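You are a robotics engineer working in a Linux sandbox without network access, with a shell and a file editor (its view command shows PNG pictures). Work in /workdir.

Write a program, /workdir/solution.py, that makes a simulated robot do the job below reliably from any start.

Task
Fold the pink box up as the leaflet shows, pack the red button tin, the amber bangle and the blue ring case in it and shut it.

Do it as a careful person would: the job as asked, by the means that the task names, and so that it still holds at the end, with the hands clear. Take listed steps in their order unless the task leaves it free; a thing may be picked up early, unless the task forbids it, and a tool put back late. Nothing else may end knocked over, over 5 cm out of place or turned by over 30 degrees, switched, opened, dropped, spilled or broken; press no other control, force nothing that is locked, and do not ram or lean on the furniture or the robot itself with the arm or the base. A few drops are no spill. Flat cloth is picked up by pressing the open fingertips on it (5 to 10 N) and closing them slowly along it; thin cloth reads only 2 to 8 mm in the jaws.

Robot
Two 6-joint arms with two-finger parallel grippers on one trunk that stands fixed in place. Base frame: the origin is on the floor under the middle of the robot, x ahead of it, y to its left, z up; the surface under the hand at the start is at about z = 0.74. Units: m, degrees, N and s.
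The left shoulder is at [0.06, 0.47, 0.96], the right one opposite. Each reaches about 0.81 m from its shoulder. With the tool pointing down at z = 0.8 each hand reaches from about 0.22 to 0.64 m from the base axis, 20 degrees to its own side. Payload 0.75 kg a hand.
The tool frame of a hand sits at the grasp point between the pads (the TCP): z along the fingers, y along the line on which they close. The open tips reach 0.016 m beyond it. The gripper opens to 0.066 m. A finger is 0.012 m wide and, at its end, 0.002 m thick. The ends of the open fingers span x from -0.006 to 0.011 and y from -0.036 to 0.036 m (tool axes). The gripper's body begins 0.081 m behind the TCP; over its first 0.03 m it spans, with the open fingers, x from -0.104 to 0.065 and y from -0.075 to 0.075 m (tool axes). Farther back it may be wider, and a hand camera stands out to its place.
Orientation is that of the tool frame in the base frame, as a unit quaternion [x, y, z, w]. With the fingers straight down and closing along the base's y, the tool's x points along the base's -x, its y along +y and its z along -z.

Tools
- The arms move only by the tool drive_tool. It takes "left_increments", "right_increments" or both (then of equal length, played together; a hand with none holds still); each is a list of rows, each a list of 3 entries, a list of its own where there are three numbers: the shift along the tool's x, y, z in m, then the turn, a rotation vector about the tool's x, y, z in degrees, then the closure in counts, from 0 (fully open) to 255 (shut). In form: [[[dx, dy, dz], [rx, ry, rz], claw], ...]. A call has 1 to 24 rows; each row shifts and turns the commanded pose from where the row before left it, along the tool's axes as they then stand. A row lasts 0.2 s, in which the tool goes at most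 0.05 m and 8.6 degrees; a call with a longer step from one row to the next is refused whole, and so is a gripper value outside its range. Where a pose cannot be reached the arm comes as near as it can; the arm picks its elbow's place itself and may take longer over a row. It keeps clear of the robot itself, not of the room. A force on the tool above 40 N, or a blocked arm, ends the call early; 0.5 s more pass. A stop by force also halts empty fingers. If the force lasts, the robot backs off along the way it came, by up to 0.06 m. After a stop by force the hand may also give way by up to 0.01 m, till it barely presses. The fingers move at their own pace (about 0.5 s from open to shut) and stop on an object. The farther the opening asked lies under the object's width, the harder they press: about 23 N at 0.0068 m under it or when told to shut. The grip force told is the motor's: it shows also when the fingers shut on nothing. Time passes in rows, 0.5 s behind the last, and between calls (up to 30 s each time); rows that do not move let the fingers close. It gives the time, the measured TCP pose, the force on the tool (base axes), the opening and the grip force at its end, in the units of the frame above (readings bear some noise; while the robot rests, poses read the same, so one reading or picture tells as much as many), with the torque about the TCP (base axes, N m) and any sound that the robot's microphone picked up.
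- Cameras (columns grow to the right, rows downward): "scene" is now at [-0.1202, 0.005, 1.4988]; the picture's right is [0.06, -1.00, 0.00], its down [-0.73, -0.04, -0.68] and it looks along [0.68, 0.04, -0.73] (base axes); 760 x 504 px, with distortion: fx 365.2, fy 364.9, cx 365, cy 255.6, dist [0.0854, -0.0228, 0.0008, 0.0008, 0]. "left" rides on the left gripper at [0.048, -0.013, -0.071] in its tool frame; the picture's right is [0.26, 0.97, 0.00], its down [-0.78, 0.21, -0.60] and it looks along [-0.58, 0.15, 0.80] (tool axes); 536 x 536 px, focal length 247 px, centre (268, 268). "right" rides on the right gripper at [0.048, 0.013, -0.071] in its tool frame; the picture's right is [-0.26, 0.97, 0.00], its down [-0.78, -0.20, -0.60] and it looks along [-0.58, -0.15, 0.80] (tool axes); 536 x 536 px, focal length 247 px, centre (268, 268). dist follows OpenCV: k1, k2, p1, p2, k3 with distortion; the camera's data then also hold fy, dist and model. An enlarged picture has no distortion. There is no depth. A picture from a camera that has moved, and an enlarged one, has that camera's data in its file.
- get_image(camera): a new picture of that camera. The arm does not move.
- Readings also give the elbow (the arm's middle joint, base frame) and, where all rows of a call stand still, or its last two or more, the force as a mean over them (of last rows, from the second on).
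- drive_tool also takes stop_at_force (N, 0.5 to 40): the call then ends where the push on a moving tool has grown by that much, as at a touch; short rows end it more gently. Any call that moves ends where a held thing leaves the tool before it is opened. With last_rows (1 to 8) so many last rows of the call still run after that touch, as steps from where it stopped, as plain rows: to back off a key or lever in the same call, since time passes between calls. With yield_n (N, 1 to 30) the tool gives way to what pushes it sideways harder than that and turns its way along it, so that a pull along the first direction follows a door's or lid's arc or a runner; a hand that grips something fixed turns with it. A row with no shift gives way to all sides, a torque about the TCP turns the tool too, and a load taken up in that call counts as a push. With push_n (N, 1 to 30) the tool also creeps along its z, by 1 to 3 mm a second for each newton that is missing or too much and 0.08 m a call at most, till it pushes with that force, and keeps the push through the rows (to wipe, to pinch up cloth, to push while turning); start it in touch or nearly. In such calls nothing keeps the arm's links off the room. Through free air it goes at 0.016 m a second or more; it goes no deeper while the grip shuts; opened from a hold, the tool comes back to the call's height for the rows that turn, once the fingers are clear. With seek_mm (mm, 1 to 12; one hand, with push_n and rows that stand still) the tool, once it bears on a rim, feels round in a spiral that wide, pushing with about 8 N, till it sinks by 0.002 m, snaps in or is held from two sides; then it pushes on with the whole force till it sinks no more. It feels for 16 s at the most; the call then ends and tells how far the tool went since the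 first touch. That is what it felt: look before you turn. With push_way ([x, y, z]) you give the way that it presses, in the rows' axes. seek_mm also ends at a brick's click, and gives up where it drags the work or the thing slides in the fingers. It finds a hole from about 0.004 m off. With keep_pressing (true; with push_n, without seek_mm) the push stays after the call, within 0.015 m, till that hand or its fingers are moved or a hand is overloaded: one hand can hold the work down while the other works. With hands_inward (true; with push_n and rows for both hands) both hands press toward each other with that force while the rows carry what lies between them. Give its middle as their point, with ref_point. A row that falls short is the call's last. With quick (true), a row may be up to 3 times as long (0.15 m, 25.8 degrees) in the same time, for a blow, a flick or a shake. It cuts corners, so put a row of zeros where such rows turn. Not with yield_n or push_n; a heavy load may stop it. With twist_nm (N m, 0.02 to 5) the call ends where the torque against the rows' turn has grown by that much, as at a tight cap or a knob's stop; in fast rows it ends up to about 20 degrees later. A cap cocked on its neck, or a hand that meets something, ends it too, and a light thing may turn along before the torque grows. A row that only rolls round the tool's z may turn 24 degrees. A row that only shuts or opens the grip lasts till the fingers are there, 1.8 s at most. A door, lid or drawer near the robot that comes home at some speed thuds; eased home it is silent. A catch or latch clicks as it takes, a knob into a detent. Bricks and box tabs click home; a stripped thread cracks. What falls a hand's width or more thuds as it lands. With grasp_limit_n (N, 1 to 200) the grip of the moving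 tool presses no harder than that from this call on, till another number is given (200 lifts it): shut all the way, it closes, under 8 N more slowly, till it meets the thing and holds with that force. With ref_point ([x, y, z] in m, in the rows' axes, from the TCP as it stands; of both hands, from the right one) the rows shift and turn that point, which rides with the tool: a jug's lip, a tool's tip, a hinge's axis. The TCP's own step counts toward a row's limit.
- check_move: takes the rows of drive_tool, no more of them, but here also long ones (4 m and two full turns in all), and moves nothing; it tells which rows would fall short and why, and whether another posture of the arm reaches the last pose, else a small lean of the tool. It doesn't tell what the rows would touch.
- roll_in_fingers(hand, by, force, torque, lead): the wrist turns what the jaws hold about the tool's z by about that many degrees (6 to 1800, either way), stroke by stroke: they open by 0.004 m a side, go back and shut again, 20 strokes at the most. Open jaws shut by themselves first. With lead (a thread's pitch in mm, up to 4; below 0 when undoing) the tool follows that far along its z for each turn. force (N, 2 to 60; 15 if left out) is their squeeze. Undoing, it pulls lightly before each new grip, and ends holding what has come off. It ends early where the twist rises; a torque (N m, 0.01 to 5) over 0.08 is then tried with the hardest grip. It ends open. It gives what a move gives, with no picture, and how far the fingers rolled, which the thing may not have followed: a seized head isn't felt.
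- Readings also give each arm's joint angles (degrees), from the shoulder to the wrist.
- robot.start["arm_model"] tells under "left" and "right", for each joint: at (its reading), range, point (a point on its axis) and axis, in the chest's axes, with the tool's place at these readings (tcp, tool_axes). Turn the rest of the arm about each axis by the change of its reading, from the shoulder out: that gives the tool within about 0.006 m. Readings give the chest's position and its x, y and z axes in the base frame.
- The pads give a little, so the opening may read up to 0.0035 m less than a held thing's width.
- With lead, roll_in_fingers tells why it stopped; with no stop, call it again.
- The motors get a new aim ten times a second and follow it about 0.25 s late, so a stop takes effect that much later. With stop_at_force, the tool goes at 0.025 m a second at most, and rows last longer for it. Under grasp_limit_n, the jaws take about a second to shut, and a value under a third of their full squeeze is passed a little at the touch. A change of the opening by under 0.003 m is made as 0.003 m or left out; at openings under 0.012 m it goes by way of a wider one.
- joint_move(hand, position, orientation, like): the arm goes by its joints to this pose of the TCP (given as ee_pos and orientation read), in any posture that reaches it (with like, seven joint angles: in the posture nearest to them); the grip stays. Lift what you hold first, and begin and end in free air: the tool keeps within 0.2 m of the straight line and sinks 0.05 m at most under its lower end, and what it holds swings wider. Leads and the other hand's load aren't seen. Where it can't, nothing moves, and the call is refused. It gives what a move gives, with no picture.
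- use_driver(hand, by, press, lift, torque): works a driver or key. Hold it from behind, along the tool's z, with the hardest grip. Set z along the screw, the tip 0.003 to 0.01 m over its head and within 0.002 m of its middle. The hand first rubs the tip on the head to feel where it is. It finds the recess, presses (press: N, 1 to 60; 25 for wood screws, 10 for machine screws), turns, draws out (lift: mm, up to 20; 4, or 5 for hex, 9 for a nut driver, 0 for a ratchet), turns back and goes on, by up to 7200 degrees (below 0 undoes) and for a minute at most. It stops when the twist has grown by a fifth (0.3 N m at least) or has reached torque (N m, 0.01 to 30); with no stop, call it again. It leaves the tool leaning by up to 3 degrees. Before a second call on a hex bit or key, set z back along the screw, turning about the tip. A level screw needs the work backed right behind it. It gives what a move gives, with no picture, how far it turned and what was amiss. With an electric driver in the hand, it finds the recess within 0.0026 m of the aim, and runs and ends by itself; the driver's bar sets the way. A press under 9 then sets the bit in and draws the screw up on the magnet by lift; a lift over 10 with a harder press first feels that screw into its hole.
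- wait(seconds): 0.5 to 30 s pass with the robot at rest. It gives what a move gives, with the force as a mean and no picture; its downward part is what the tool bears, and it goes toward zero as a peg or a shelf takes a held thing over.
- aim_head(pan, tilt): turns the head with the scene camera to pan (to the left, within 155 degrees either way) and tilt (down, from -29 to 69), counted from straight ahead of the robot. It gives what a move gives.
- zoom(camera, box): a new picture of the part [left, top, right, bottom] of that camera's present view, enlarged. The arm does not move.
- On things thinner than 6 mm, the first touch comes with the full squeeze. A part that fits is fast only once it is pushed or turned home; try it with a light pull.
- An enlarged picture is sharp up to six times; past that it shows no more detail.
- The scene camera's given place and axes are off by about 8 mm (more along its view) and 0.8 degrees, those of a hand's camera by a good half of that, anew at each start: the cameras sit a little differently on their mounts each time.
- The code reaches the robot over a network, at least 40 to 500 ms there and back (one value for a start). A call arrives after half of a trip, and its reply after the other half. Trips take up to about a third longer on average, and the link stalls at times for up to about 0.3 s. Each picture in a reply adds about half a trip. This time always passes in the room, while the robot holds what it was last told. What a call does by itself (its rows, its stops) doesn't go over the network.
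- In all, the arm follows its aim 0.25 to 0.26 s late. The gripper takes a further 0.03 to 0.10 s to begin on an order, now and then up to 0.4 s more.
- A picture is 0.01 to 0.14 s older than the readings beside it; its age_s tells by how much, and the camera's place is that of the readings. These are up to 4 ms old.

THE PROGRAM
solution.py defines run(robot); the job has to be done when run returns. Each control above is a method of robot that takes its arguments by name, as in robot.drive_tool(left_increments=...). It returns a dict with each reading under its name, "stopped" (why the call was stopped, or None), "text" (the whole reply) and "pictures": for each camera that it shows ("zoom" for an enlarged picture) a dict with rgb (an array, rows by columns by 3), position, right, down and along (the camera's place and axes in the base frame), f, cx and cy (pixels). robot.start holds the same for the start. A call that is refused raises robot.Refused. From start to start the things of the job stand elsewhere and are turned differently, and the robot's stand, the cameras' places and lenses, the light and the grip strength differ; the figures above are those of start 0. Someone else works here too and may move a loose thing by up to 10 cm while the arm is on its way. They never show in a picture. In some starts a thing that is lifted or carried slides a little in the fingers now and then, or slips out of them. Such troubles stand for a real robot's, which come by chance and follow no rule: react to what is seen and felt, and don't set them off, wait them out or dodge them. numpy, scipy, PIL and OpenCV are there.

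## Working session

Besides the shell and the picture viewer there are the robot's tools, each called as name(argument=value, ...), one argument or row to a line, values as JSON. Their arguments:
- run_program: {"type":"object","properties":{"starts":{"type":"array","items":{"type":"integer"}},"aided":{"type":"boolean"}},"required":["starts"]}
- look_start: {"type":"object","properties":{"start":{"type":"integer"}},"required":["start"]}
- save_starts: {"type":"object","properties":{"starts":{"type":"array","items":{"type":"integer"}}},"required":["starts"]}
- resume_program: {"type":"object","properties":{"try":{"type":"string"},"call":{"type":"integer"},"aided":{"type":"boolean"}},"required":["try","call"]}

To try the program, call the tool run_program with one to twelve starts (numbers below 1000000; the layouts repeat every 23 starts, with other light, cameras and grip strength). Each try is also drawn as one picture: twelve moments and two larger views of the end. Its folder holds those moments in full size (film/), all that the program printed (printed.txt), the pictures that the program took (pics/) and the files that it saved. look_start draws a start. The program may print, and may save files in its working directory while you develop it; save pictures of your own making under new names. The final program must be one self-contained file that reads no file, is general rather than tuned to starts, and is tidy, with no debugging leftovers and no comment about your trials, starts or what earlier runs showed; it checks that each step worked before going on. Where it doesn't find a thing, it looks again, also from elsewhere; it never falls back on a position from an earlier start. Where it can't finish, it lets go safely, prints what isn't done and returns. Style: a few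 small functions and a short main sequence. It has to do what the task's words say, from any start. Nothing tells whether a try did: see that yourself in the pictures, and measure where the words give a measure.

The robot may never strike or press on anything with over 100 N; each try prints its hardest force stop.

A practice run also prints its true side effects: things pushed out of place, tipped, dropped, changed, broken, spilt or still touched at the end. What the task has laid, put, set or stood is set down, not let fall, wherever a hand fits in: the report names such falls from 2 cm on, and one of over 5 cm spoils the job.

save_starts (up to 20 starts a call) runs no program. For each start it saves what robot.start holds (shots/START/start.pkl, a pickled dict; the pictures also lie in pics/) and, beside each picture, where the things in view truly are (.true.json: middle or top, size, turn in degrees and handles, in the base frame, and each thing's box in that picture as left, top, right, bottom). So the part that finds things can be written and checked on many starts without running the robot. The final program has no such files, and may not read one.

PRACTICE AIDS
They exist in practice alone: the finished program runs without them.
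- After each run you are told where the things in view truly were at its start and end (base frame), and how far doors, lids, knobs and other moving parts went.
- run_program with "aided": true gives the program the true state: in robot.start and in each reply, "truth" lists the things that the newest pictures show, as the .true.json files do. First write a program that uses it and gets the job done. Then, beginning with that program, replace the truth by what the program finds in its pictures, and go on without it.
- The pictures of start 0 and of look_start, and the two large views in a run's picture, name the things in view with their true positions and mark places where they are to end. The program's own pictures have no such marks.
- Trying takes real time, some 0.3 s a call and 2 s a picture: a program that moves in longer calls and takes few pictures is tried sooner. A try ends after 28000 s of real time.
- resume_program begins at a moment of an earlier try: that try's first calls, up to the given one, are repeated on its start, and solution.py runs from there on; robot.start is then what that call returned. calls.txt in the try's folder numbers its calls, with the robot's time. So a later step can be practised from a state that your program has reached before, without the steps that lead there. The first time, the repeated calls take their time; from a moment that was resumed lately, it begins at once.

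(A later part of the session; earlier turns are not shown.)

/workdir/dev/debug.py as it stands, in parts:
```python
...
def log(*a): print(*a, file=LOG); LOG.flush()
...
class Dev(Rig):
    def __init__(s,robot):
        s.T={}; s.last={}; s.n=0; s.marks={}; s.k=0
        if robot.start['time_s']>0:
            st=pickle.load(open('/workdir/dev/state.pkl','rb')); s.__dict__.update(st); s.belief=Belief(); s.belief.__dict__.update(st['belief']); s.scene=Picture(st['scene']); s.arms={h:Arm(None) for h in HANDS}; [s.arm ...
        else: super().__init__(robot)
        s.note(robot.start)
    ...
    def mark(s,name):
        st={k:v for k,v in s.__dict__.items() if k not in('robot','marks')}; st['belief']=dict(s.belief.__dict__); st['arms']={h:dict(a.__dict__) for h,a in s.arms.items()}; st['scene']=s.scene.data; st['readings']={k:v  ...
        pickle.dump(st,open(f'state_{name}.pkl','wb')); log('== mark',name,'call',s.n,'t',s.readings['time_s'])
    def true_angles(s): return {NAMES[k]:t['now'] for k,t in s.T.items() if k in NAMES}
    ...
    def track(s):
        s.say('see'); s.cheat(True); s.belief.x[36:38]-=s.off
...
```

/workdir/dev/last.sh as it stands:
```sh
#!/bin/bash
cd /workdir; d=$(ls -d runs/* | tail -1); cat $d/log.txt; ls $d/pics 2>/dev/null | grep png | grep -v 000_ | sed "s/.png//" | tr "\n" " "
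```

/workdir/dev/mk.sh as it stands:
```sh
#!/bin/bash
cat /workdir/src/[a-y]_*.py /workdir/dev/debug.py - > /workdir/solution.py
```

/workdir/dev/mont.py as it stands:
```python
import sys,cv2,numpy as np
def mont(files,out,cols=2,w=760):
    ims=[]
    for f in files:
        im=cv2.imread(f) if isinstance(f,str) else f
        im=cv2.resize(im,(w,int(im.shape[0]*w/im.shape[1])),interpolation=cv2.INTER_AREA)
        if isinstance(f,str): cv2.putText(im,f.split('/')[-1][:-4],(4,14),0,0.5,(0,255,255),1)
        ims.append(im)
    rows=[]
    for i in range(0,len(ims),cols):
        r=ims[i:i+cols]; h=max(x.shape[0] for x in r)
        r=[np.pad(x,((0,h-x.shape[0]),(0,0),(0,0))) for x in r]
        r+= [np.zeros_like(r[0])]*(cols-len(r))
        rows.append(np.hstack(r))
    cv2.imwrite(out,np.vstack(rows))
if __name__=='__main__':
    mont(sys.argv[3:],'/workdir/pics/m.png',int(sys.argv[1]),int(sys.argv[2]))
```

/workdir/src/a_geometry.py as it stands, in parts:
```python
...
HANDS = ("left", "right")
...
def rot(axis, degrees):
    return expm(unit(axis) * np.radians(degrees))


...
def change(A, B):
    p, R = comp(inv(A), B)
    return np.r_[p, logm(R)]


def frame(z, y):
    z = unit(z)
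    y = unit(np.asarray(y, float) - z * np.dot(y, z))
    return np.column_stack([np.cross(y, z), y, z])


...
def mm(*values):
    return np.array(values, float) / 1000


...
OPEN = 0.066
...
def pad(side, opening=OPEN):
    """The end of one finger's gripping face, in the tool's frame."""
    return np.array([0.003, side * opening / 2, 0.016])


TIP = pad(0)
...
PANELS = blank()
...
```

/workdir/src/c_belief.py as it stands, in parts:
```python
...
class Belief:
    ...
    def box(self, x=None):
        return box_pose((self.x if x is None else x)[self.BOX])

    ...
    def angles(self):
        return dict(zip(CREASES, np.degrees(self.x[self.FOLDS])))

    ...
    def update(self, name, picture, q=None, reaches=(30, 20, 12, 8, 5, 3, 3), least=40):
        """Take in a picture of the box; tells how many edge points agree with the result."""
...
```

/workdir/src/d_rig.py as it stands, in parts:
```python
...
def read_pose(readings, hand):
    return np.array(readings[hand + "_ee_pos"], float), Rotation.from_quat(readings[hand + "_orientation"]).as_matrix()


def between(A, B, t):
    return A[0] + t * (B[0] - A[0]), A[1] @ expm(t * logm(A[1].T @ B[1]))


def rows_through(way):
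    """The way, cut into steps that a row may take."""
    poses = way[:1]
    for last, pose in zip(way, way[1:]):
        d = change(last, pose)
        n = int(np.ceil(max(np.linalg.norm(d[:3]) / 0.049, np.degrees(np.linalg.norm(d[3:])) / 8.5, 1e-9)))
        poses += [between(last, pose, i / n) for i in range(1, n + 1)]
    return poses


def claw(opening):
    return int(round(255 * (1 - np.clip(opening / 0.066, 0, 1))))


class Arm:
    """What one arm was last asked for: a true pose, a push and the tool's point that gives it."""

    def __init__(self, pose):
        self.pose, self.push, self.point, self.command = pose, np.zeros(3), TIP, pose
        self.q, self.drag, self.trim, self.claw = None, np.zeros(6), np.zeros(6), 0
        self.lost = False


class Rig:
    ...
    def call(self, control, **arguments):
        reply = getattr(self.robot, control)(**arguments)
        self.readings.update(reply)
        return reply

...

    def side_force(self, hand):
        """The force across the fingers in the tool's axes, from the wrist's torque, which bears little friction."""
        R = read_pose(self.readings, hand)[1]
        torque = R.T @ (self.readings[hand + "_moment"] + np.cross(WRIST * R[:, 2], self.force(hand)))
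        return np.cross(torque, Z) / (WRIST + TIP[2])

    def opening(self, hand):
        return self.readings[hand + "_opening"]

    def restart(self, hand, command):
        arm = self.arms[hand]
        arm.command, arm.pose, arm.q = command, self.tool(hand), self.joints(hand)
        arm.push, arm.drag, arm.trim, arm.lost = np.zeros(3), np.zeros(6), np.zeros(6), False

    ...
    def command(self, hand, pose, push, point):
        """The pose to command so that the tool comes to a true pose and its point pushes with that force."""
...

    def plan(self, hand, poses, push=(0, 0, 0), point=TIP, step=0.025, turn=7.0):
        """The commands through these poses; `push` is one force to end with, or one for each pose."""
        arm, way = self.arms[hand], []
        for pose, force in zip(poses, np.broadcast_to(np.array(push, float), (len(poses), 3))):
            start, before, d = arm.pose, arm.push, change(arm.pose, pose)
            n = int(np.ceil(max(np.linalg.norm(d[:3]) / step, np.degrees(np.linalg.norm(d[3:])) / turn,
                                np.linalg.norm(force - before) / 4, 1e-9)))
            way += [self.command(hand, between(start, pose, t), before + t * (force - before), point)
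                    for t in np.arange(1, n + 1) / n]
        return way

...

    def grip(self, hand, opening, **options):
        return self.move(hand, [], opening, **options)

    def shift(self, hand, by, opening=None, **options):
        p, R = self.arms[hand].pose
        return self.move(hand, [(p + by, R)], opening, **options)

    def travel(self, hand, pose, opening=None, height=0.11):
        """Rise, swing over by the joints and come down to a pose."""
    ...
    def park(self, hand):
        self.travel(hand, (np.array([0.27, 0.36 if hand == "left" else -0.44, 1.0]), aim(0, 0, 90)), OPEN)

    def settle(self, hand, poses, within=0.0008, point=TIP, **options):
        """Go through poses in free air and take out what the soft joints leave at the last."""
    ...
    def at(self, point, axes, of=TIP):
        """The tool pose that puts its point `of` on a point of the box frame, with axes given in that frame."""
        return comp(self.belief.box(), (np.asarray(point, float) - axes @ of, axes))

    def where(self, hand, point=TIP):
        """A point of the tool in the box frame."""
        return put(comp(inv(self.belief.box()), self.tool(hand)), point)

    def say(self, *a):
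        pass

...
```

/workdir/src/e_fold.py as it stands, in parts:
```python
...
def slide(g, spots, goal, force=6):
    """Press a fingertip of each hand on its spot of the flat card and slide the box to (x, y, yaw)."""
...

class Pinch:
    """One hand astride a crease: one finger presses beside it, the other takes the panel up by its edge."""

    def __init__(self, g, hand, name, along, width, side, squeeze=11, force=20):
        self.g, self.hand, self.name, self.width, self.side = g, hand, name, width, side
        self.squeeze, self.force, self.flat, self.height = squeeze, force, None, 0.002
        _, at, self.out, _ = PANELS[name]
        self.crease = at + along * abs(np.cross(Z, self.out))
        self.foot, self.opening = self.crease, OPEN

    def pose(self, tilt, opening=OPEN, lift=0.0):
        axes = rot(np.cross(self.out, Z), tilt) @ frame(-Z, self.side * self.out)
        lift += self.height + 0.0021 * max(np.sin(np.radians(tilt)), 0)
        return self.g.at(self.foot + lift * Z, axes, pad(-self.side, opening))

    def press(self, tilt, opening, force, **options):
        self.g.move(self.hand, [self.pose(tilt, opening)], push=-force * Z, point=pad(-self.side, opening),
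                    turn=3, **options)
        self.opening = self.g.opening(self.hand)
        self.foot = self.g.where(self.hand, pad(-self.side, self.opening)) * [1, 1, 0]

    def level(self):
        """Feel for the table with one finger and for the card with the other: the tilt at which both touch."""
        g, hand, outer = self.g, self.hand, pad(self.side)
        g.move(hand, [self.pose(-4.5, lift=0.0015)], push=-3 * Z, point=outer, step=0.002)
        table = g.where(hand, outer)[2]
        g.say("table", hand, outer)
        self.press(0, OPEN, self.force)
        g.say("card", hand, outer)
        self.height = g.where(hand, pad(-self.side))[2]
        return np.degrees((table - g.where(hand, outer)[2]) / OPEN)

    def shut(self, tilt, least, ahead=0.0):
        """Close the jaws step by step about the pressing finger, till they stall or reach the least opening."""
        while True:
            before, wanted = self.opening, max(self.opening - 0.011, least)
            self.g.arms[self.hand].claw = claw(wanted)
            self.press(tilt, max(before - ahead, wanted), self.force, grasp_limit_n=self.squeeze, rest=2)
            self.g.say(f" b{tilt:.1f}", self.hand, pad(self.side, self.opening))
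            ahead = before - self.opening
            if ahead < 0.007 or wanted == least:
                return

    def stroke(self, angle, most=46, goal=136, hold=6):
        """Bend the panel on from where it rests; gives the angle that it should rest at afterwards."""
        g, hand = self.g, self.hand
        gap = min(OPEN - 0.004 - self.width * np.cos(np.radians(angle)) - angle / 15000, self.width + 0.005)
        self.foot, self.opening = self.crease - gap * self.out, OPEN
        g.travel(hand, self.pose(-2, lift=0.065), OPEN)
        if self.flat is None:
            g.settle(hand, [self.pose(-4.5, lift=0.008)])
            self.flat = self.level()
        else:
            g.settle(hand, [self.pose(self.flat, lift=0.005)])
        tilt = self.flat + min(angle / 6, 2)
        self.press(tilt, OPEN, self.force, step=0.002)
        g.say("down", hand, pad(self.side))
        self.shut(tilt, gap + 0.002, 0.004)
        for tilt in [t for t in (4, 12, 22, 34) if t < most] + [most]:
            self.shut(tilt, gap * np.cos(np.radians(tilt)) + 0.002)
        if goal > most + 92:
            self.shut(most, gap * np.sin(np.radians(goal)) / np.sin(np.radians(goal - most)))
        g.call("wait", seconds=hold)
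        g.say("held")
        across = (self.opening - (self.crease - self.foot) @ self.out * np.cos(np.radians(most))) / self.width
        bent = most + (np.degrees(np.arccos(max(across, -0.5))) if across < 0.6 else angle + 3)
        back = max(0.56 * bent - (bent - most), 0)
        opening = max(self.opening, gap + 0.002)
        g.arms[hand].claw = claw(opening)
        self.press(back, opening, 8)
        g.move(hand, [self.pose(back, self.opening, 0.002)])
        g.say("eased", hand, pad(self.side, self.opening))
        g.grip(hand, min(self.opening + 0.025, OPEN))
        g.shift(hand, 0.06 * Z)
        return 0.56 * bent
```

```bash
cd /workdir && python3 - <<'E'
s=open('src/d_rig.py').read()
a=s.index('    def side_force'); b=s.index('    def opening(self')
s=s[:a]+s[b:]
a=s.index('def rows_through'); b=s.index('def claw(')
s=s[:a]+'''def rows_through(way):
    """The way, a list of poses with their openings, cut into steps that a row may take."""
    rows = way[:1]
    for (last, _), (pose, opening) in zip(way, way[1:]):
        d = change(last, pose)
        n = int(np.ceil(max(np.linalg.norm(d[:3]) / 0.049, np.degrees(np.linalg.norm(d[3:])) / 8.5, 1e-9)))
        rows += [(between(last, pose, i / n), opening) for i in range(1, n + 1)]
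    return rows


'''+s[b:]
s=s.replace("self.q, self.drag, self.trim, self.claw = None, np.zeros(6), np.zeros(6), 0","self.q, self.drag, self.trim, self.opening = None, np.zeros(6), np.zeros(6), OPEN")
a=s.index('    def plan('); b=s.index('    def grip(')
s=s[:a]+'''    def plan(self, hand, poses, push=(0, 0, 0), point=TIP, step=0.025, turn=7.0, openings=None):
        """The commands through these poses; `push` is one force to end with, or one for each pose."""
        arm, way = self.arms[hand], []
        for i, (pose, force) in enumerate(zip(poses, np.broadcast_to(np.array(push, float), (len(poses), 3)))):
            start, before, d = arm.pose, arm.push, change(arm.pose, pose)
            width, wider = arm.opening, 0 if openings is None else openings[i] - arm.opening
            n = int(np.ceil(max(np.linalg.norm(d[:3]) / step, np.degrees(np.linalg.norm(d[3:])) / turn,
                                np.linalg.norm(force - before) / 4, abs(wider) / 0.006, 1e-9)))
            way += [(self.command(hand, between(start, pose, t), before + t * (force - before), point),
                     width + (t - 1 / n) * wider) for t in np.arange(1, n + 1) / n]
            arm.opening += wider
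        return way

    def drive(self, ways, rest=1, **options):
        """Play each hand's commands and rest for some rows; tells whether it got through unstopped."""
        ways = {hand: rows_through([(self.arms[hand].command, None)] + way) for hand, way in ways.items()}
        count = max(map(len, ways.values())) + rest
        for hand, way in ways.items():
            way += [(way[-1][0], self.arms[hand].opening)] * (count - len(way))
        for i in range(0, count - 1, 24):
            rows = {hand + "_increments": [row(last, *now) for (last, _), now in zip(way[i:i + 24], way[i + 1:])]
                    for hand, way in ways.items()}
            reply = self.call("drive_tool", **options, **rows)
            if reply["stopped"]:
                for hand in HANDS:
                    self.restart(hand, read_pose(reply, hand))
                return False
            for hand in ways:
                self.arms[hand].lost |= hand + " hand out of reach" in reply["text"]
        for hand, way in ways.items():
            self.arms[hand].command = way[-1][0]
        return True

    def move(self, hand, poses, opening=None, push=(0, 0, 0), point=TIP, step=0.025, turn=7.0, openings=None,
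             **options):
        if opening is not None:
            self.arms[hand].opening = opening
        return self.drive({hand: self.plan(hand, poses, push, point, step, turn, openings)}, **options)

'''+s[b:]
a=s.index('def claw('); b=s.index('class Arm')
s=s[:a]+'''def row(last, pose, opening):
    d = change(last, pose)
    return [d[:3].tolist(), np.degrees(d[3:]).tolist(), int(round(255 * (1 - np.clip(opening / OPEN, 0, 1))))]


'''+s[b:]
open('src/d_rig.py','w').write(s)

s=open('src/e_fold.py').read()
i=s.index('class Pinch:')
s=s[:i]+'''class Pinch:
    """One hand astride a crease: one finger presses beside it, the other takes the panel up by its edge."""

    def __init__(self, g, hand, name, along, width, side, squeeze=7, force=22, bias=2):
        self.g, self.hand, self.name, self.width, self.side = g, hand, name, width, side
        self.squeeze, self.force, self.bias, self.flat, self.height = squeeze, force, bias, None, 0.002
        _, at, self.out, _ = PANELS[name]
        self.crease = at + along * abs(np.cross(Z, self.out))
        self.foot, self.opening = self.crease, OPEN

    def pose(self, tilt, opening=OPEN, lift=0.0):
        axes = rot(np.cross(self.out, Z), tilt) @ frame(-Z, self.side * self.out)
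        lift += self.height + 0.0021 * max(np.sin(np.radians(tilt)), 0)
        return self.g.at(self.foot + lift * Z, axes, pad(-self.side, opening))

    def press(self, tilt, opening, force, bias=0, **options):
        push = -force * Z - bias * self.g.belief.box()[1] @ self.out
        self.g.move(self.hand, [self.pose(tilt, opening)], push=push, point=pad(-self.side, opening), turn=3, **options)
        self.opening = self.g.opening(self.hand)
        self.foot = self.g.where(self.hand, pad(-self.side, self.opening)) * [1, 1, 0]

    def level(self):
        """Feel for the table with one finger and for the card with the other: the tilt at which both touch."""
        g, hand, outer = self.g, self.hand, pad(self.side)
        g.move(hand, [self.pose(-4.5, lift=0.0015)], push=-3 * Z, point=outer, step=0.002)
        table = g.where(hand, outer)[2]
        self.press(0, OPEN, self.force)
        self.height = g.where(hand, pad(-self.side))[2]
        return np.degrees((table - g.where(hand, outer)[2]) / OPEN)

    def shut(self, tilt, least, ahead=0.0, bias=0):
        """Close the jaws a step about the pressing finger; tells how far they went."""
        before, self.g.arms[self.hand].opening = self.opening, max(self.opening - 0.012, least)
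        self.press(tilt, max(before - ahead, least), self.force, bias, grasp_limit_n=self.squeeze, rest=2)
        self.g.say(f" b{tilt:.1f}", self.hand, pad(self.side, self.opening))
        return before - self.opening

    def bend(self, angle, gap, most, goal):
        """Take the panel up as far as it goes."""
        tilt = self.flat + min(angle / 6, 2)
        self.press(tilt, OPEN, self.force, step=0.002)
        self.shut(tilt, gap, 0.004)
        if angle < 35 and self.shut(tilt, gap) < 0.005:
            for tilt in (most / 3, most / 1.5, most):
                if self.shut(tilt, gap, bias=self.bias) > 0.009:
                    return
        else:
            tilts = np.linspace(tilt, most, 10)
            bends = np.linspace(np.degrees(np.arccos(min((self.opening - gap) / self.width, 1))), 90, 10)
            openings = list(gap * np.cos(np.radians(tilts)) + self.width * np.cos(np.radians(bends)) + 0.001)
            openings, tilts = openings + [gap * np.sin(np.radians(goal)) / np.sin(np.radians(goal - most))], [*tilts, most]
            self.g.arms[self.hand].opening = self.opening
            self.g.move(self.hand, list(map(self.pose, tilts, openings)), push=-0.7 * self.force * Z, turn=3,
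                        point=pad(-self.side, gap), openings=openings, grasp_limit_n=14, rest=3)
            self.g.say("slid", self.hand, pad(self.side, self.g.opening(self.hand)))
        self.g.call("wait", seconds=6)

    def stroke(self, angle, most=46, goal=136):
        """Bend the panel on from the angle at which it rests, and let it go."""
        g, hand = self.g, self.hand
        gap = min(OPEN - 0.004 - self.width * np.cos(np.radians(angle)) - angle / 15000, self.width + 0.005)
        self.foot, self.opening = self.crease - gap * self.out, OPEN
        g.travel(hand, self.pose(-2, lift=0.065), OPEN)
        if self.flat is None:
            g.settle(hand, [self.pose(-4.5, lift=0.008)])
            self.flat = self.level()
        else:
            g.settle(hand, [self.pose(self.flat, lift=0.005)])
        self.bend(angle, gap, most, goal)
        tilt = np.degrees(np.arcsin(self.side * g.arms[hand].pose[1][2, 1]))
        g.arms[hand].opening = g.opening(hand)
        self.press(tilt, OPEN, 10, openings=[OPEN])
        g.shift(hand, 0.065 * Z)
'''
open('src/e_fold.py','w').write(s)
s=open('dev/debug.py').read()
s=s.replace("s.robot=robot; s.readings.update","[a.__dict__.update(opening=OPEN*(1-a.__dict__.pop('claw')/255)) for a in s.arms.values() if 'claw' in a.__dict__]; s.robot=robot; s.readings.update")
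open('dev/debug.py','w').write(s)
E
dev/mk.sh <<'E'
def main(g):
    for name,v,w,goal,side in (('far',-0.02,0.052,138,-1),('far wing',-0.214,0.0443,160,-1),('flap',0,0.0438,165,1)):
        p=Pinch(g,'right',name,v,w,side)
        for k in range(5):
            a=g.belief.angles[name]
            if a>74: break
            p.stroke(a,goal=goal); g.track()
E
```

```text
(no output)
```

resume_program(
  try="026_start5",
  call=26,
  aided=true,
)

```text
start 5: the program ran to its end; ended at 416 s after 161 calls; force stops 0; side effects: none; picture: runs/032_start5/film.png
truly, at the start (base frame, m): pink box middle [0.416, -0.016, 0.741], turned 178.0 degrees; red button tin middle [0.443, 0.259, 0.749], turned -97.0 degrees; pink box inside top [0.416, -0.017, 0.742], turned 178.0 degrees; amber bangle middle [0.56, 0.279, 0.749], turned -93.0 degrees; blue ring case middle [0.59, 0.191, 0.752], turned 130.0 degrees; pink box right side middle [0.303, -0.012, 0.741], turned to -0.0 degrees (shut 90.0, open 0.0); pink box right back ear middle [0.3, -0.114, 0.741], turned to 0.0 degrees (shut 90.0, open 0.0); pink box inner wall middle [0.421, 0.144, 0.741], turned to -0.0 degrees (shut 90.0, open 0.0); small folded orange t-shirt middle [0.44, 0.485, 0.771], turned -89.0 degrees; pink box wall top middle [0.42, 0.115, 0.741], turned to -0.0 degrees (shut 90.0, open 0.0); pink box right front ear middle [0.307, 0.09, 0.741], turned to -0.0 degrees (shut 90.0, open 0.0); pink box back wall middle [0.412, -0.118, 0.741], turned to -0.0 degrees (shut 90.0, open 0.0); pink box right lid wing middle [0.307, -0.215, 0.741], turned to 0.0 degrees (shut 90.0, open 0.0); small folded blue t-shirt middle [0.443, 0.489, 0.75], turned -91.0 degrees; pink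 box front wall middle [0.419, 0.086, 0.741], turned to -0.0 degrees (shut 90.0, open 0.0); pink box lid middle [0.409, -0.215, 0.741], turned to 0.0 degrees (shut 90.0, open 0.0)
truly, at the end (base frame, m): pink box middle [0.299, -0.132, 0.741], turned 178.0 degrees; red button tin middle [0.443, 0.259, 0.749], turned -97.0 degrees; pink box inside top [0.299, -0.133, 0.743], turned 178.0 degrees; amber bangle middle [0.56, 0.279, 0.749], turned -93.0 degrees; blue ring case middle [0.59, 0.191, 0.752], turned 130.0 degrees; pink box lid flap middle [0.291, -0.424, 0.741], turned to 0.2 degrees (shut 90.0, open 0.0); pink box lid middle [0.293, -0.331, 0.741], turned to 0.0 degrees (shut 90.0, open 0.0); pink box left lid wing middle [0.374, -0.337, 0.761], turned to 92.7 degrees (shut 90.0, open 0.0); pink box right lid wing middle [0.191, -0.332, 0.741], turned to -0.0 degrees (shut 90.0, open 0.0); pink box back wall middle [0.296, -0.234, 0.741], turned to -0.0 degrees (shut 90.0, open 0.0); pink box right back ear middle [0.184, -0.23, 0.74], turned to -1.2 degrees (shut 90.0, open 0.0); pink box left back ear middle [0.408, -0.236, 0.742], turned to 0.3 degrees (shut 90.0, open 0.0); small folded orange t-shirt middle [0.44, 0.485, 0.771], turned -89.0 degrees; pink box right side middle [0.186, -0.129, 0.741], turned to -0.5 degrees (shut 90.0, open 0.0); pink box left side middle [0.411, -0.135, 0.741], turned to 0.3 degrees (shut 90.0, open 0.0); small folded blue t-shirt middle [0.443, 0.489, 0.75], turned -91.0 degrees
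truly, parts that move: pink box right side turns from 90 (shut) to 0 (open) degrees: -0 at the start, -0.5 to -0 on the way, -0.5 at the end; pink box right back ear turns from 90 (shut) to 0 (open) degrees: 0 at the start, -1.3 to 0 on the way, -1.2 at the end; pink box inner wall turns from 90 (shut) to 0 (open) degrees: -0 at the start, -0 to 0.1 on the way, 0.1 at the end; pink box wall top turns from 90 (shut) to 0 (open) degrees: -0 at the start, -0.1 to -0 on the way, -0 at the end; pink box right front ear turns from 90 (shut) to 0 (open) degrees: -0 at the start, -0 to -0 on the way, -0 at the end; pink box back wall turns from 90 (shut) to 0 (open) degrees: -0 at the start, -0.1 to 0.2 on the way, -0 at the end; pink box right lid wing turns from 90 (shut) to 0 (open) degrees: 0 at the start, 0 to 0 on the way, -0 at the end; pink box front wall turns from 90 (shut) to 0 (open) degrees: -0 at the start, -0 to 0.1 on the way, 0 at the end
```

```bash
cd /workdir && dev/last.sh
```

```text
34  b-2.2  r [138.9 -19.6  -1.1] F[ 3.  3. 17.] op63/8  box[-4  1  1]0 
35  b-2.2  r [139.  -19.7  -1. ] F[-5. -4. 23.] op63/9  box[-4  1  1]0 
36  b15.3  r [125.2 -21.8  14.2] F[ 3.  2. 18.] op52/0  box[-5  1  1]0 
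38 see      box[-7  1  1]0 
45  b-2.2  r [138.9 -21.1  -0.8] F[ 2.  2. 17.] op63/12  box[-4  1  1]0 
46  b-2.2  r [139.  -21.1  -0.7] F[-4. -3. 20.] op63/7  box[-4  1  1]0 
47  b15.3  r [124.8 -23.5  14.4] F[ 2.  2. 16.] op52/0  box[-5  1  1]-1 
49 see      box[-7  0  1]-1 
56  b-2.2  r [138.8 -21.2  -0.7] F[-0.  1. 19.] op62/6  box[-4  1  1]0 
57  b-2.2  r [138.8 -21.2  -0.6] F[ 1.  2. 19.] op62/6  box[-4  1  1]0 
58  b15.3  r [124.  -22.8  13.7] F[ 2.  2. 17.] op50/0  box[-6  1  1]0 
60 see      box[-8  0  1]0 
64  b-2.2  r [138.8 -20.9  -0.7] F[ 2.  3. 19.] op63/8  box[-4  1  1]0 
65  b-2.2  r [138.8 -20.9  -0.7] F[-0.  0. 20.] op63/8  box[-4  1  1]0 
66  b15.3  r [123.5 -23.2  13.8] F[ 3.  3. 16.] op49/0  box[-5  1  1]-1 
68 see      box[-6  1  1]-1 
73  b-2.2  r [138.6 -21.4  -0.8] F[ 1.  2. 19.] op63/6  box[-4  1  1]0 
74  b-2.2  r [138.6 -21.4  -0.7] F[-1. -1. 19.] op63/6  box[-4  1  1]0 
75  b15.3  r [123.4 -23.2  13.6] F[ 4.  2. 17.] op50/0  box[-6  1  1]0 
77 see      box[-8  0  1]0 
84  b-2.0  r [ 125.1 -214.6   -0.8] F[-1.  0. 20.] op61/8  box[-4  1  1]0 
85  b-2.0  r [ 125.1 -214.6   -0.8] F[-0. -0. 22.] op61/8  box[-4  1  1]0 
86  b15.3  r [ 112.9 -215.3   13.9] F[ 4.  3. 15.] op50/0  box[-4  1  1]0 
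88 see      box[-5  1  1]0 
95  b-2.0  r [ 124.6 -216.1   -0.8] F[ 1.  2. 20.] op62/5  box[-4  1  1]0 
96  b-2.0  r [ 124.6 -216.1   -0.6] F[ 1.  1. 20.] op62/5  box[-4  1  1]0 
97  b15.3  r [ 109.2 -217.    13.9] F[ 3.  4. 15.] op49/0 fW=3.4 box[-4  1  1]-1 
99 see      box[-5  1  1]-1 
106  b-1.4  r [ 125.7 -215.6    0.4] F[ 3.  1. 19.] op63/7 fW=4.7 box[-4  1  1]0 
107  b-1.4  r [ 125.7 -215.6    0.1] F[-4. -2. 20.] op63/7  box[-4  1  1]0 
108  b15.3  r [ 119.3 -216.5   17.5] F[ 6.  2. 14.] op61/7 fW=27 box[-4  1  1]-1 
109  b30.7  r [ 107.9 -216.9   30. ] F[ 8.  1. 12.] op57/5 fW=46 box[-5  1  1]-1 
110  b46.0  r [  95.6 -216.2   39.3] F[ 9.  1. 24.] op52/8 fW=66 box[-5  1  1]-1 
113 see     fW=37 box[-20   1   1]-2 
120  b-0.0  r [ 111.7 -216.2    1.3] F[-2. -1. 20.] op55/4 fW=43 box[-4  1  1]0 
122 slid    r [  61.4 -215.8    8.6] F[ 4.  1. 22.] op9/0 fW=156 box[-4  0  1]-1 
125 see     fW=93 box[-10  -3   1]0 
133  b-2.1  r [  -1.1 -315.7    0.6] F[-3. -1. 29.] op63/8  box[-4  1  1]0 
134  b-2.1  r [  -1.1 -315.7    0.7] F[-3. -1. 29.] op63/8  box[-4  1  1]0 
135  b15.3  r [  -1.5 -302.6   15.8] F[-1. -1. 19.] op51/0  box[-4  0  1]0 
137 see      box[-4  1  1]0 
144  b-2.0  r [  -2.5 -319.4    1.4] F[ 2.  0. -3.] op54/0  box[-4  0  1]0 
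145  b-2.0  r [  -1.5 -317.2    1.7] F[ 1.  1. -2.] op44/0  box[-4  0  1]0 
147 slid    r [   5.8 -270.2    5.1] F[-1. -3.  5.] op4/0  box[-6  0  2]1 
150 see      box[-9 -2  1]1 
157  b-2.0  r [  -3.5 -318.     0.6] F[3. 3. 5.] op56/4  box[-5 -1  1]0 
158  b-2.0  r [  -3.3 -317.3    1. ] F[ 2. -1.  8.] op48/9  box[-5 -1  1]0 
160 slid    r [   4.1 -266.5    5.2] F[-0. -4.  7.] op4/0  box[-7  0  1]1 
163 see      box[-10  -2   1]1 
170  b-1.9  r [  -4.5 -317.     0.7] F[ 2. -1.  2.] op55/2  box[-5  0  1]0 
171  b-1.9  r [  -4.9 -313.9    0.8] F[ 2. -0.  3.] op48/4  box[-4  2  1]0 
173 slid    r [   3.5 -261.4    4.4] F[-2. -4. 10.] op3/0  box[-5  4  1]0 
176 see      box[-9  3  1]1 
   TEXT 183 right hand out of reach, approached as far as the arm can: row 1 (row 1: the arm would meet the robot's body; short by 0.004 m and 1.0 degrees)
183  b-1.9  r [  -4.9 -315.7    0.7] F[-3.  0. 20.] op62/8  box[-4  1  1]0 
184  b-1.9  r [  -4.9 -315.7    0.7] F[-1.  2. 19.] op62/8  box[-4  1  1]0 
185  b15.3  r [  -2.3 -301.7   15.1] F[-7.  1. 16.] op48/0  box[-4 -1  1]0 
187 see      box[-1  0  1]0 
== mark end call 187 t 416.2
```

```bash
cd /workdir && dev/mk.sh <<'E'
def main(g):
    h='right'; name='far'; w=0.052; side=-1
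    p=Pinch(g,h,name,-0.02,w,side); p.foot=p.crease-0.010*p.out
    g.travel(h,p.pose(-2,lift=0.03),OPEN,height=0.03); g.settle(h,[p.pose(-4.5,lift=0.008)]); flat=p.level(); table=p.height+np.radians(flat)*0+g.where(h,pad(side))[2]-p.height+np.radians(flat)*OPEN
    log('flat',flat,'table',table,'card',p.height)
    g.move(h,[p.pose(flat,lift=0.008)])
    def P(b,op=OPEN,lift=0,roll=0,yaw=0):
        axes=rot(Z,yaw)@rot(np.cross(p.out,Z),b)@rot(p.out,roll)@frame(-Z,side*p.out)
        return g.at(p.foot+(lift+p.height+0.0021*max(np.sin(np.radians(b)),0)+0.005*abs(np.sin(np.radians(roll))))*Z,axes,pad(-side,op))
    def trial(limit=7,dt=0,turn=3,bias=0,force=22,roll=0,roll2=None,yaw=0):
        g.say=lambda *a:0; g.track(); p.foot=p.crease-0.010*p.out; out=g.belief.box()[1]@p.out; res=[]
        def go(b,op,roll,yaw,bias=0,**o):
            g.move(h,[P(b,op,0,roll,yaw)],push=-force*Z-bias*out,point=pad(-side,op),**o); op=g.opening(h); p.foot=g.where(h,pad(-side,op))*[1,1,0]; a=g.true_angles()[name]
            zb=min(g.where(h,pad(side,op)+s*0.005*X)[2] for s in (1,-1))
            res.append(f"{a:.1f}:{1000*(zb-table-(0.001+w*np.sin(np.radians(a))-0.001*np.cos(np.radians(a)))):.1f}/{op*1000:.0f}/{g.readings['right_gripper_force']:.0f}"); return op
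        g.move(h,[P(flat+dt,OPEN,0.004,roll,yaw)],OPEN,rest=2); go(flat+dt,OPEN,roll,yaw,step=0.002); res=[]
        g.arms[h].opening=0.048; op=go(flat+dt,OPEN-0.004,roll,yaw,grasp_limit_n=limit,rest=2)
        op=go(2,op,roll,yaw,bias,turn=turn)
        if roll2 is not None: op=go(2,op,roll2,yaw,bias,turn=2); roll=roll2; op=go(2,op,roll,-yaw,bias,turn=2); yaw=-yaw
        op=go(8.5,op,roll,yaw,bias,turn=turn)
        log(f'L{limit} dt{dt} t{turn} b{bias} F{force} r{roll},{roll2} y{yaw}',*res)
        g.move(h,[P(0,op,0.002,roll,yaw)]); g.move(h,[P(0,OPEN,0.004)],OPEN)
    for L in (3,5,7,11,16): trial(L,-0.4)
    for L in (5,11): trial(L,-1.0)
    for L in (5,11): trial(L,-0.4,turn=1)
    trial(5,-0.4,bias=3); trial(7,-0.4,force=12); trial(7,-0.4,force=30)
    trial(7,-0.4,roll=12); trial(7,-0.4,roll=-12)
    trial(7,-0.4,roll=12,roll2=-15); trial(7,-0.4,roll=12,roll2=-15,yaw=4); trial(7,-0.4,roll=12,roll2=-15,yaw=-4)
E
```

```text
(no output)
```

resume_program(
  try="026_start5",
  call=26,
  aided=true,
)

```text
start 5: the program crashed; ended at 315 s after 134 calls; force stops 1, the hardest at 45 N; side effects: none; picture: runs/033_start5/film.png
truly, at the start (base frame, m): pink box middle [0.416, -0.016, 0.741], turned 178.0 degrees; red button tin middle [0.443, 0.259, 0.749], turned -97.0 degrees; pink box inside top [0.416, -0.017, 0.742], turned 178.0 degrees; amber bangle middle [0.56, 0.279, 0.749], turned -93.0 degrees; blue ring case middle [0.59, 0.191, 0.752], turned 130.0 degrees; pink box right side middle [0.303, -0.012, 0.741], turned to -0.0 degrees (shut 90.0, open 0.0); pink box right back ear middle [0.3, -0.114, 0.741], turned to 0.0 degrees (shut 90.0, open 0.0); pink box inner wall middle [0.421, 0.144, 0.741], turned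 to -0.0 degrees (shut 90.0, open 0.0); small folded orange t-shirt middle [0.44, 0.485, 0.771], turned -89.0 degrees; pink box wall top middle [0.42, 0.115, 0.741], turned to -0.0 degrees (shut 90.0, open 0.0); pink box right front ear middle [0.307, 0.09, 0.741], turned to -0.0 degrees (shut 90.0, open 0.0); pink box back wall middle [0.412, -0.118, 0.741], turned to -0.0 degrees (shut 90.0, open 0.0); pink box right lid wing middle [0.307, -0.215, 0.741], turned to 0.0 degrees (shut 90.0, open 0.0); small folded blue t-shirt middle [0.443, 0.489, 0.75], turned -91.0 degrees; pink box front wall middle [0.419, 0.086, 0.741], turned to -0.0 degrees (shut 90.0, open 0.0); pink box lid middle [0.409, -0.215, 0.741], turned to 0.0 degrees (shut 90.0, open 0.0)
truly, at the end (base frame, m): pink box middle [0.329, -0.125, 0.741], turned 180.0 degrees; red button tin middle [0.443, 0.259, 0.749], turned -97.0 degrees; pink box inside top [0.329, -0.126, 0.743], turned 180.0 degrees; amber bangle middle [0.56, 0.279, 0.749], turned -93.0 degrees; blue ring case middle [0.59, 0.191, 0.752], turned 130.0 degrees; pink box left side middle [0.442, -0.125, 0.742], turned to 0.7 degrees (shut 90.0, open 0.0); pink box left back ear middle [0.442, -0.226, 0.742], turned to 0.0 degrees (shut 90.0, open 0.0); pink box left front ear middle [0.442, -0.023, 0.742], turned to 0.0 degrees (shut 90.0, open 0.0); pink box back wall middle [0.329, -0.227, 0.741], turned to 0.0 degrees (shut 90.0, open 0.0); pink box front wall middle [0.329, -0.023, 0.741], turned to 0.0 degrees (shut 90.0, open 0.0); pink box left lid wing middle [0.432, -0.328, 0.741], turned to 0.0 degrees (shut 90.0, open 0.0); pink box wall top middle [0.329, 0.006, 0.741], turned to -0.1 degrees (shut 90.0, open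 0.0); pink box inner wall middle [0.329, 0.035, 0.741], turned to 0.1 degrees (shut 90.0, open 0.0); pink box lid middle [0.329, -0.324, 0.741], turned to -0.0 degrees (shut 90.0, open 0.0); pink box right side middle [0.217, -0.125, 0.741], turned to -0.0 degrees (shut 90.0, open 0.0); pink box right back ear middle [0.217, -0.226, 0.741], turned to 0.0 degrees (shut 90.0, open 0.0)
truly, parts that move: pink box right side turns from 90 (shut) to 0 (open) degrees: -0 at the start, -0 to -0 on the way, -0 at the end; pink box right back ear turns from 90 (shut) to 0 (open) degrees: 0 at the start, 0 to 0 on the way, 0 at the end; pink box inner wall turns from 90 (shut) to 0 (open) degrees: -0 at the start, -0 to 0.1 on the way, 0.1 at the end; pink box wall top turns from 90 (shut) to 0 (open) degrees: -0 at the start, -0.1 to -0 on the way, -0.1 at the end; pink box right front ear turns from 90 (shut) to 0 (open) degrees: -0 at the start, -0 to -0 on the way, -0 at the end; pink box back wall turns from 90 (shut) to 0 (open) degrees: -0 at the start, -0 to 0.1 on the way, 0 at the end; pink box right lid wing turns from 90 (shut) to 0 (open) degrees: 0 at the start, 0 to 0 on the way, 0 at the end; pink box front wall turns from 90 (shut) to 0 (open) degrees: -0 at the start, -0 to 0.1 on the way, 0 at the end
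Traceback (most recent call last):
  File "solution.py", line 776, in run
    g.mark('end')
    ~~~~~~^^^^^^^
  File "solution.py", line 756, in mark
    pickle.dump(st,open(f'state_{name}.pkl','wb')); log('== mark',name,'call',s.n,'t',s.readings['time_s'])
    ~~~~~~~~~~~^^^^^^^^^^^^^^^^^^^^^^^^^^^^^^^^^^^
AttributeError: Can't get local object 'main.<locals>.trial.<locals>.<lambda>'
```

```bash
cd /workdir && dev/last.sh
```

```text
flat -2.4061812522277015 table -0.0012699187726084964 card 0.0009143773790993431
L3 dt-0.4 t3 b0 F22 r0,None y0 0.1:0.1/61/12 5.7:0.0/61/3 12.3:0.4/61/2
L5 dt-0.4 t3 b0 F22 r0,None y0 1.0:-0.8/62/13 6.3:-0.8/62/6 13.8:-0.6/62/5
L7 dt-0.4 t3 b0 F22 r0,None y0 1.3:-1.1/62/8 6.2:-0.7/62/8 13.7:-0.9/61/7
L11 dt-0.4 t3 b0 F22 r0,None y0 1.3:-1.3/61/9 6.6:-1.0/61/9 14.1:-1.0/60/9
L16 dt-0.4 t3 b0 F22 r0,None y0 1.4:-1.4/62/13 7.0:-1.2/61/16 0.0:9.3/48/0
L5 dt-1.0 t3 b0 F22 r0,None y0 0.0:-0.3/60/5 5.4:-0.3/60/7 12.5:0.0/59/6
L11 dt-1.0 t3 b0 F22 r0,None y0 1.0:-1.3/60/10 6.2:-1.0/60/10 14.0:-1.1/59/9
L5 dt-0.4 t1 b0 F22 r0,None y0 1.2:-1.3/62/10 6.6:-1.3/61/6 14.1:-0.9/61/6
L11 dt-0.4 t1 b0 F22 r0,None y0 1.4:-1.1/60/10 6.4:-1.1/60/9 13.7:-1.1/60/9
L5 dt-0.4 t3 b3 F22 r0,None y0 1.3:-1.1/62/7 6.0:-1.1/61/6 12.7:-0.6/61/4
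L7 dt-0.4 t3 b0 F12 r0,None y0 1.2:-1.4/60/8 6.1:-1.3/60/8 13.7:-1.1/59/7
   STOP 114 stopped in row 9 (right hand): the force on the tool passed its limit at 45 N (the readings are from after the
L7 dt-0.4 t3 b0 F30 r0,None y0 0.5:-0.0/56/6 4.6:0.3/56/5 11.6:0.3/55/4
L7 dt-0.4 t3 b0 F22 r12,None y0 0.7:0.3/58/5 4.6:0.8/54/5 0.8:8.4/46/0
L7 dt-0.4 t3 b0 F22 r-12,None y0 0.8:-0.7/58/6 4.6:-0.2/57/7 11.1:0.0/55/4
L7 dt-0.4 t3 b0 F22 r-15,-15 y0 0.6:-0.1/60/7 0.8:3.6/50/1 0.8:2.6/48/2 0.8:2.4/48/2 0.8:7.7/47/0
L7 dt-0.4 t3 b0 F22 r-15,-15 y-4 0.8:-0.4/60/5 0.0:4.4/49/1 0.0:3.0/49/2 0.0:3.0/49/3 0.0:8.6/48/0
L7 dt-0.4 t3 b0 F22 r-15,-15 y4 0.5:0.0/61/8 5.8:0.2/61/7 0.7:2.6/54/4 0.7:3.0/50/2 0.7:8.3/49/0
```

```bash
cd /workdir && sed -n '128,146p' runs/032_start5/calls.txt | cut -c1-220; head -c 600 runs/032_start5/printed.txt; python3 dev/mont.py 3 520 $(ls runs/032_start5/film/*.png | tail -4 | head -3); ls runs/032_start5/film
```

```text
128 279.6 s drive_tool
129 280.9 s drive_tool
130 282.7 s drive_tool
131 284.9 s drive_tool
132 286.3 s drive_tool
133 287.7 s drive_tool
134 289.2 s drive_tool
135 291.7 s drive_tool
136 293.6 s drive_tool
137 295.2 s drive_tool
138 297.9 s drive_tool
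139 299.7 s drive_tool
140 301.0 s drive_tool
141 302.3 s drive_tool
142 303.5 s drive_tool
143 305.8 s drive_tool
144 307.7 s drive_tool
145 309.2 s drive_tool
146 315.5 s drive_tool
00_58s.png
01_76s.png
02_93s.png
03_110s.png
04_134s.png
05_160s.png
06_180s.png
07_212s.png
08_249s.png
09_295s.png
10_357s.png
11_416s.png
```

View /workdir/pics/m.png

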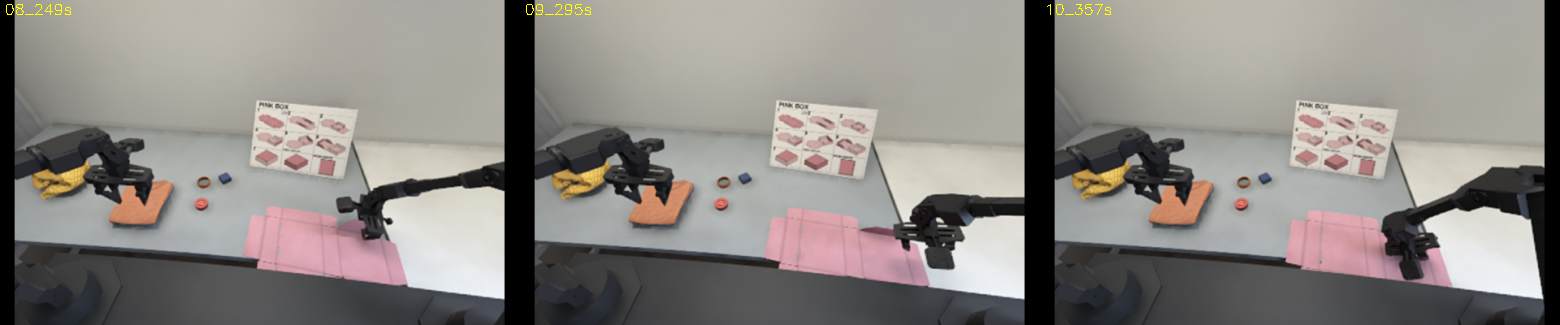

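```bash
cd /workdir && python3 - <<'E'
s=open('src/e_fold.py').read()
i=s.index('class Pinch:')
s=s[:i]+'''class Pinch:
    """One hand astride a crease: one finger presses beside it, the other takes the panel up by its edge."""

    FORCE = 18

    def __init__(self, g, hand, name, along, width, side):
        self.g, self.hand, self.width, self.side = g, hand, width, side
        _, at, self.out, _ = PANELS[name]
        self.crease = at + along * abs(np.cross(Z, self.out))
        self.foot, self.opening, self.tilt, self.flat, self.height = self.crease, OPEN, 0, -2.2, 0.002

    def pose(self, tilt, opening=OPEN, lift=0.0):
        axes = rot(np.cross(self.out, Z), tilt) @ frame(-Z, self.side * self.out)
        lift += self.height + 0.0021 * max(np.sin(np.radians(tilt)), 0)
        return self.g.at(self.foot + lift * Z, axes, pad(-self.side, opening))

    def press(self, tilt, opening, force=FORCE, turn=2, **options):
        self.g.move(self.hand, [self.pose(tilt, opening)], push=-force * Z, point=pad(-self.side, opening),
                    turn=turn, **options)
        self.tilt, self.opening = tilt, self.g.opening(self.hand)
        self.foot = self.g.where(self.hand, pad(-self.side, self.opening)) * [1, 1, 0]

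    def level(self):
        """Feel for the table with one finger and for the card with the other, to learn the tilt at which both touch."""
        g, hand, outer = self.g, self.hand, pad(self.side)
        g.move(hand, [self.pose(-4.5, lift=0.0015)], push=-3 * Z, point=outer, step=0.002)
        table = g.where(hand, outer)[2]
        self.press(0, OPEN)
        self.height = g.where(hand, pad(-self.side))[2]
        self.flat = np.degrees((table - g.where(hand, outer)[2]) / OPEN)

    def shut(self, tilt, least, ahead=0.0, squeeze=7, **options):
        """Close the jaws a step about the pressing finger; tells how far they went."""
        before, self.g.arms[self.hand].opening = self.opening, max(self.opening - 0.013, least)
        self.press(tilt, max(before - ahead, least), grasp_limit_n=squeeze, rest=2, **options)
        self.g.say(f" b{tilt:.1f}", self.hand, pad(self.side, self.opening))
        return before - self.opening

    def lift(self, angle, gap, most):
        """Hold the edge by friction and tilt the hand; stops where the edge slips."""
        squeeze = 5 if angle < 5 else 7
        if angle < 5 and self.shut(9, gap, squeeze=squeeze, turn=1.5) < 0.009:
            self.g.call("wait", seconds=3)
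        for tilt in (most * 0.4, most * 0.7, most):
            if self.opening < self.width + gap - 0.012 - angle / 4000 or self.shut(tilt, gap, squeeze=squeeze) > 0.01:
                return
        self.g.call("wait", seconds=6)

    def wipe(self, gap, most, goal):
        """Let the edge slide up the closing finger, and bend the panel over with it."""
        tilts = np.radians(np.linspace(self.tilt, most, 10))
        across = np.linspace(np.arccos(np.clip((self.opening - gap) / self.width, 0, 1)), np.pi / 2, 10)
        last = gap * np.sin(np.radians(goal)) / np.sin(np.radians(goal - most))
        openings = [*(gap * np.cos(tilts) + self.width * np.cos(across) + 0.001), last]
        self.g.arms[self.hand].opening, self.tilt = self.opening, most
        self.g.move(self.hand, list(map(self.pose, [*np.degrees(tilts), most], openings)), push=-14 * Z, turn=3,
                    point=pad(-self.side, gap), openings=openings, grasp_limit_n=14, rest=3)
        self.g.say("wiped", self.hand, pad(self.side, self.g.opening(self.hand)))
        self.g.call("wait", seconds=8)

    def stroke(self, angle, most=46, goal=138):
        """Bend the panel on from the angle at which it rests, and let it go."""
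        g, hand = self.g, self.hand
        gap = min(OPEN - 0.004 - self.width * np.cos(np.radians(angle)) - angle / 15000, self.width + 0.005)
        self.foot, self.opening = self.crease - gap * self.out, OPEN
        g.travel(hand, self.pose(-2, lift=0.065), OPEN)
        g.settle(hand, [self.pose(-4.5 if angle < 5 else -1.5, lift=0.008)])
        if angle < 5:
            self.level()
        self.press(self.flat + min(angle / 6 - 0.8, 1.5), OPEN, step=0.002)
        self.shut(self.tilt, gap, 0.004, squeeze=5)
        if angle > 33 or angle > 20 and self.shut(self.tilt, gap) > 0.005:
            self.wipe(gap, most, goal)
        else:
            self.lift(angle, gap, most)
        g.say("held")
        g.arms[hand].opening = g.opening(hand)
        self.press(self.tilt, OPEN, 10, openings=[OPEN])
        g.shift(hand, 0.065 * Z)
'''
open('src/e_fold.py','w').write(s)
s=open('dev/debug.py').read()
s=s.replace("if k not in('robot','marks')}","if k not in('robot','marks','say')}")
open('dev/debug.py','w').write(s)
E
dev/mk.sh <<'E'
def main(g):
    for name,s in (('far',-1),('near',1)):
        p=Pinch(g,'right',name,-0.02,0.052,s)
        for k in range(6):
            a=g.belief.angles[name]
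            if a>74: break
            p.stroke(a); g.track()
        if name=='far':
            g.mark('far')
            slide(g,{'left':mm(0,160,2),'right':mm(0,-200,2)},np.array([0.395,-0.14,0.0])); g.track(); g.park('left')
E
```

```text
(no output)
```

resume_program(
  try="026_start5",
  call=26,
  aided=true,
)

```text
start 5: the program ran to its end; ended at 427 s after 144 calls; force stops 1, the hardest at 42 N; side effects: none; picture: runs/034_start5/film.png
truly, at the start (base frame, m): pink box middle [0.416, -0.016, 0.741], turned 178.0 degrees; red button tin middle [0.443, 0.259, 0.749], turned -97.0 degrees; pink box inside top [0.416, -0.017, 0.742], turned 178.0 degrees; amber bangle middle [0.56, 0.279, 0.749], turned -93.0 degrees; blue ring case middle [0.59, 0.191, 0.752], turned 130.0 degrees; pink box right side middle [0.303, -0.012, 0.741], turned to -0.0 degrees (shut 90.0, open 0.0); pink box right back ear middle [0.3, -0.114, 0.741], turned to 0.0 degrees (shut 90.0, open 0.0); pink box inner wall middle [0.421, 0.144, 0.741], turned to -0.0 degrees (shut 90.0, open 0.0); small folded orange t-shirt middle [0.44, 0.485, 0.771], turned -89.0 degrees; pink box wall top middle [0.42, 0.115, 0.741], turned to -0.0 degrees (shut 90.0, open 0.0); pink box right front ear middle [0.307, 0.09, 0.741], turned to -0.0 degrees (shut 90.0, open 0.0); pink box back wall middle [0.412, -0.118, 0.741], turned to -0.0 degrees (shut 90.0, open 0.0); pink box right lid wing middle [0.307, -0.215, 0.741], turned to 0.0 degrees (shut 90.0, open 0.0); small folded blue t-shirt middle [0.443, 0.489, 0.75], turned -91.0 degrees; pink box front wall middle [0.419, 0.086, 0.741], turned to -0.0 degrees (shut 90.0, open 0.0); pink box lid middle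 [0.409, -0.215, 0.741], turned to 0.0 degrees (shut 90.0, open 0.0)
truly, at the end (base frame, m): pink box middle [0.407, -0.142, 0.741], turned 178.0 degrees; red button tin middle [0.443, 0.259, 0.749], turned -97.0 degrees; pink box inside top [0.407, -0.143, 0.743], turned 178.0 degrees; amber bangle middle [0.56, 0.279, 0.749], turned -93.0 degrees; blue ring case middle [0.59, 0.191, 0.752], turned 130.0 degrees; pink box right side middle [0.316, -0.139, 0.767], turned to 79.6 degrees (shut 90.0, open 0.0); pink box right back ear middle [0.312, -0.24, 0.767], turned to 0.1 degrees (shut 90.0, open 0.0); pink box right front ear middle [0.32, -0.037, 0.767], turned to 0.1 degrees (shut 90.0, open 0.0); pink box back wall middle [0.403, -0.244, 0.741], turned to 0.0 degrees (shut 90.0, open 0.0); pink box front wall middle [0.411, -0.04, 0.741], turned to 0.0 degrees (shut 90.0, open 0.0); pink box left side middle [0.498, -0.145, 0.767], turned to 79.9 degrees (shut 90.0, open 0.0); pink box left back ear middle [0.494, -0.246, 0.767], turned to -0.6 degrees (shut 90.0, open 0.0); pink box wall top middle [0.412, -0.011, 0.741], turned to 0.1 degrees (shut 90.0, open 0.0); pink box right lid wing middle [0.297, -0.341, 0.742], turned to 1.4 degrees (shut 90.0, open 0.0); pink box left front ear middle [0.502, -0.043, 0.767], turned to -0.5 degrees (shut 90.0, open 0.0); pink box lid middle [0.4, -0.341, 0.741], turned to -0.0 degrees (shut 90.0, open 0.0)
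truly, parts that move: pink box right side turns from 90 (shut) to 0 (open) degrees: -0 at the start, -0 to 134.3 on the way, 79.6 at the end; pink box right back ear turns from 90 (shut) to 0 (open) degrees: 0 at the start, -0.1 to 0.6 on the way, 0.1 at the end; pink box inner wall turns from 90 (shut) to 0 (open) degrees: -0 at the start, -0 to 0.2 on the way, 0.2 at the end; pink box wall top turns from 90 (shut) to 0 (open) degrees: -0 at the start, -0.1 to 0.1 on the way, 0.1 at the end; pink box right front ear turns from 90 (shut) to 0 (open) degrees: -0 at the start, -0 to 0.9 on the way, 0.1 at the end; pink box back wall turns from 90 (shut) to 0 (open) degrees: -0 at the start, -1.6 to 2 on the way, 0 at the end; pink box right lid wing turns from 90 (shut) to 0 (open) degrees: 0 at the start, 0 to 2.3 on the way, 1.4 at the end; pink box front wall turns from 90 (shut) to 0 (open) degrees: -0 at the start, -0 to 0.6 on the way, 0 at the end
```

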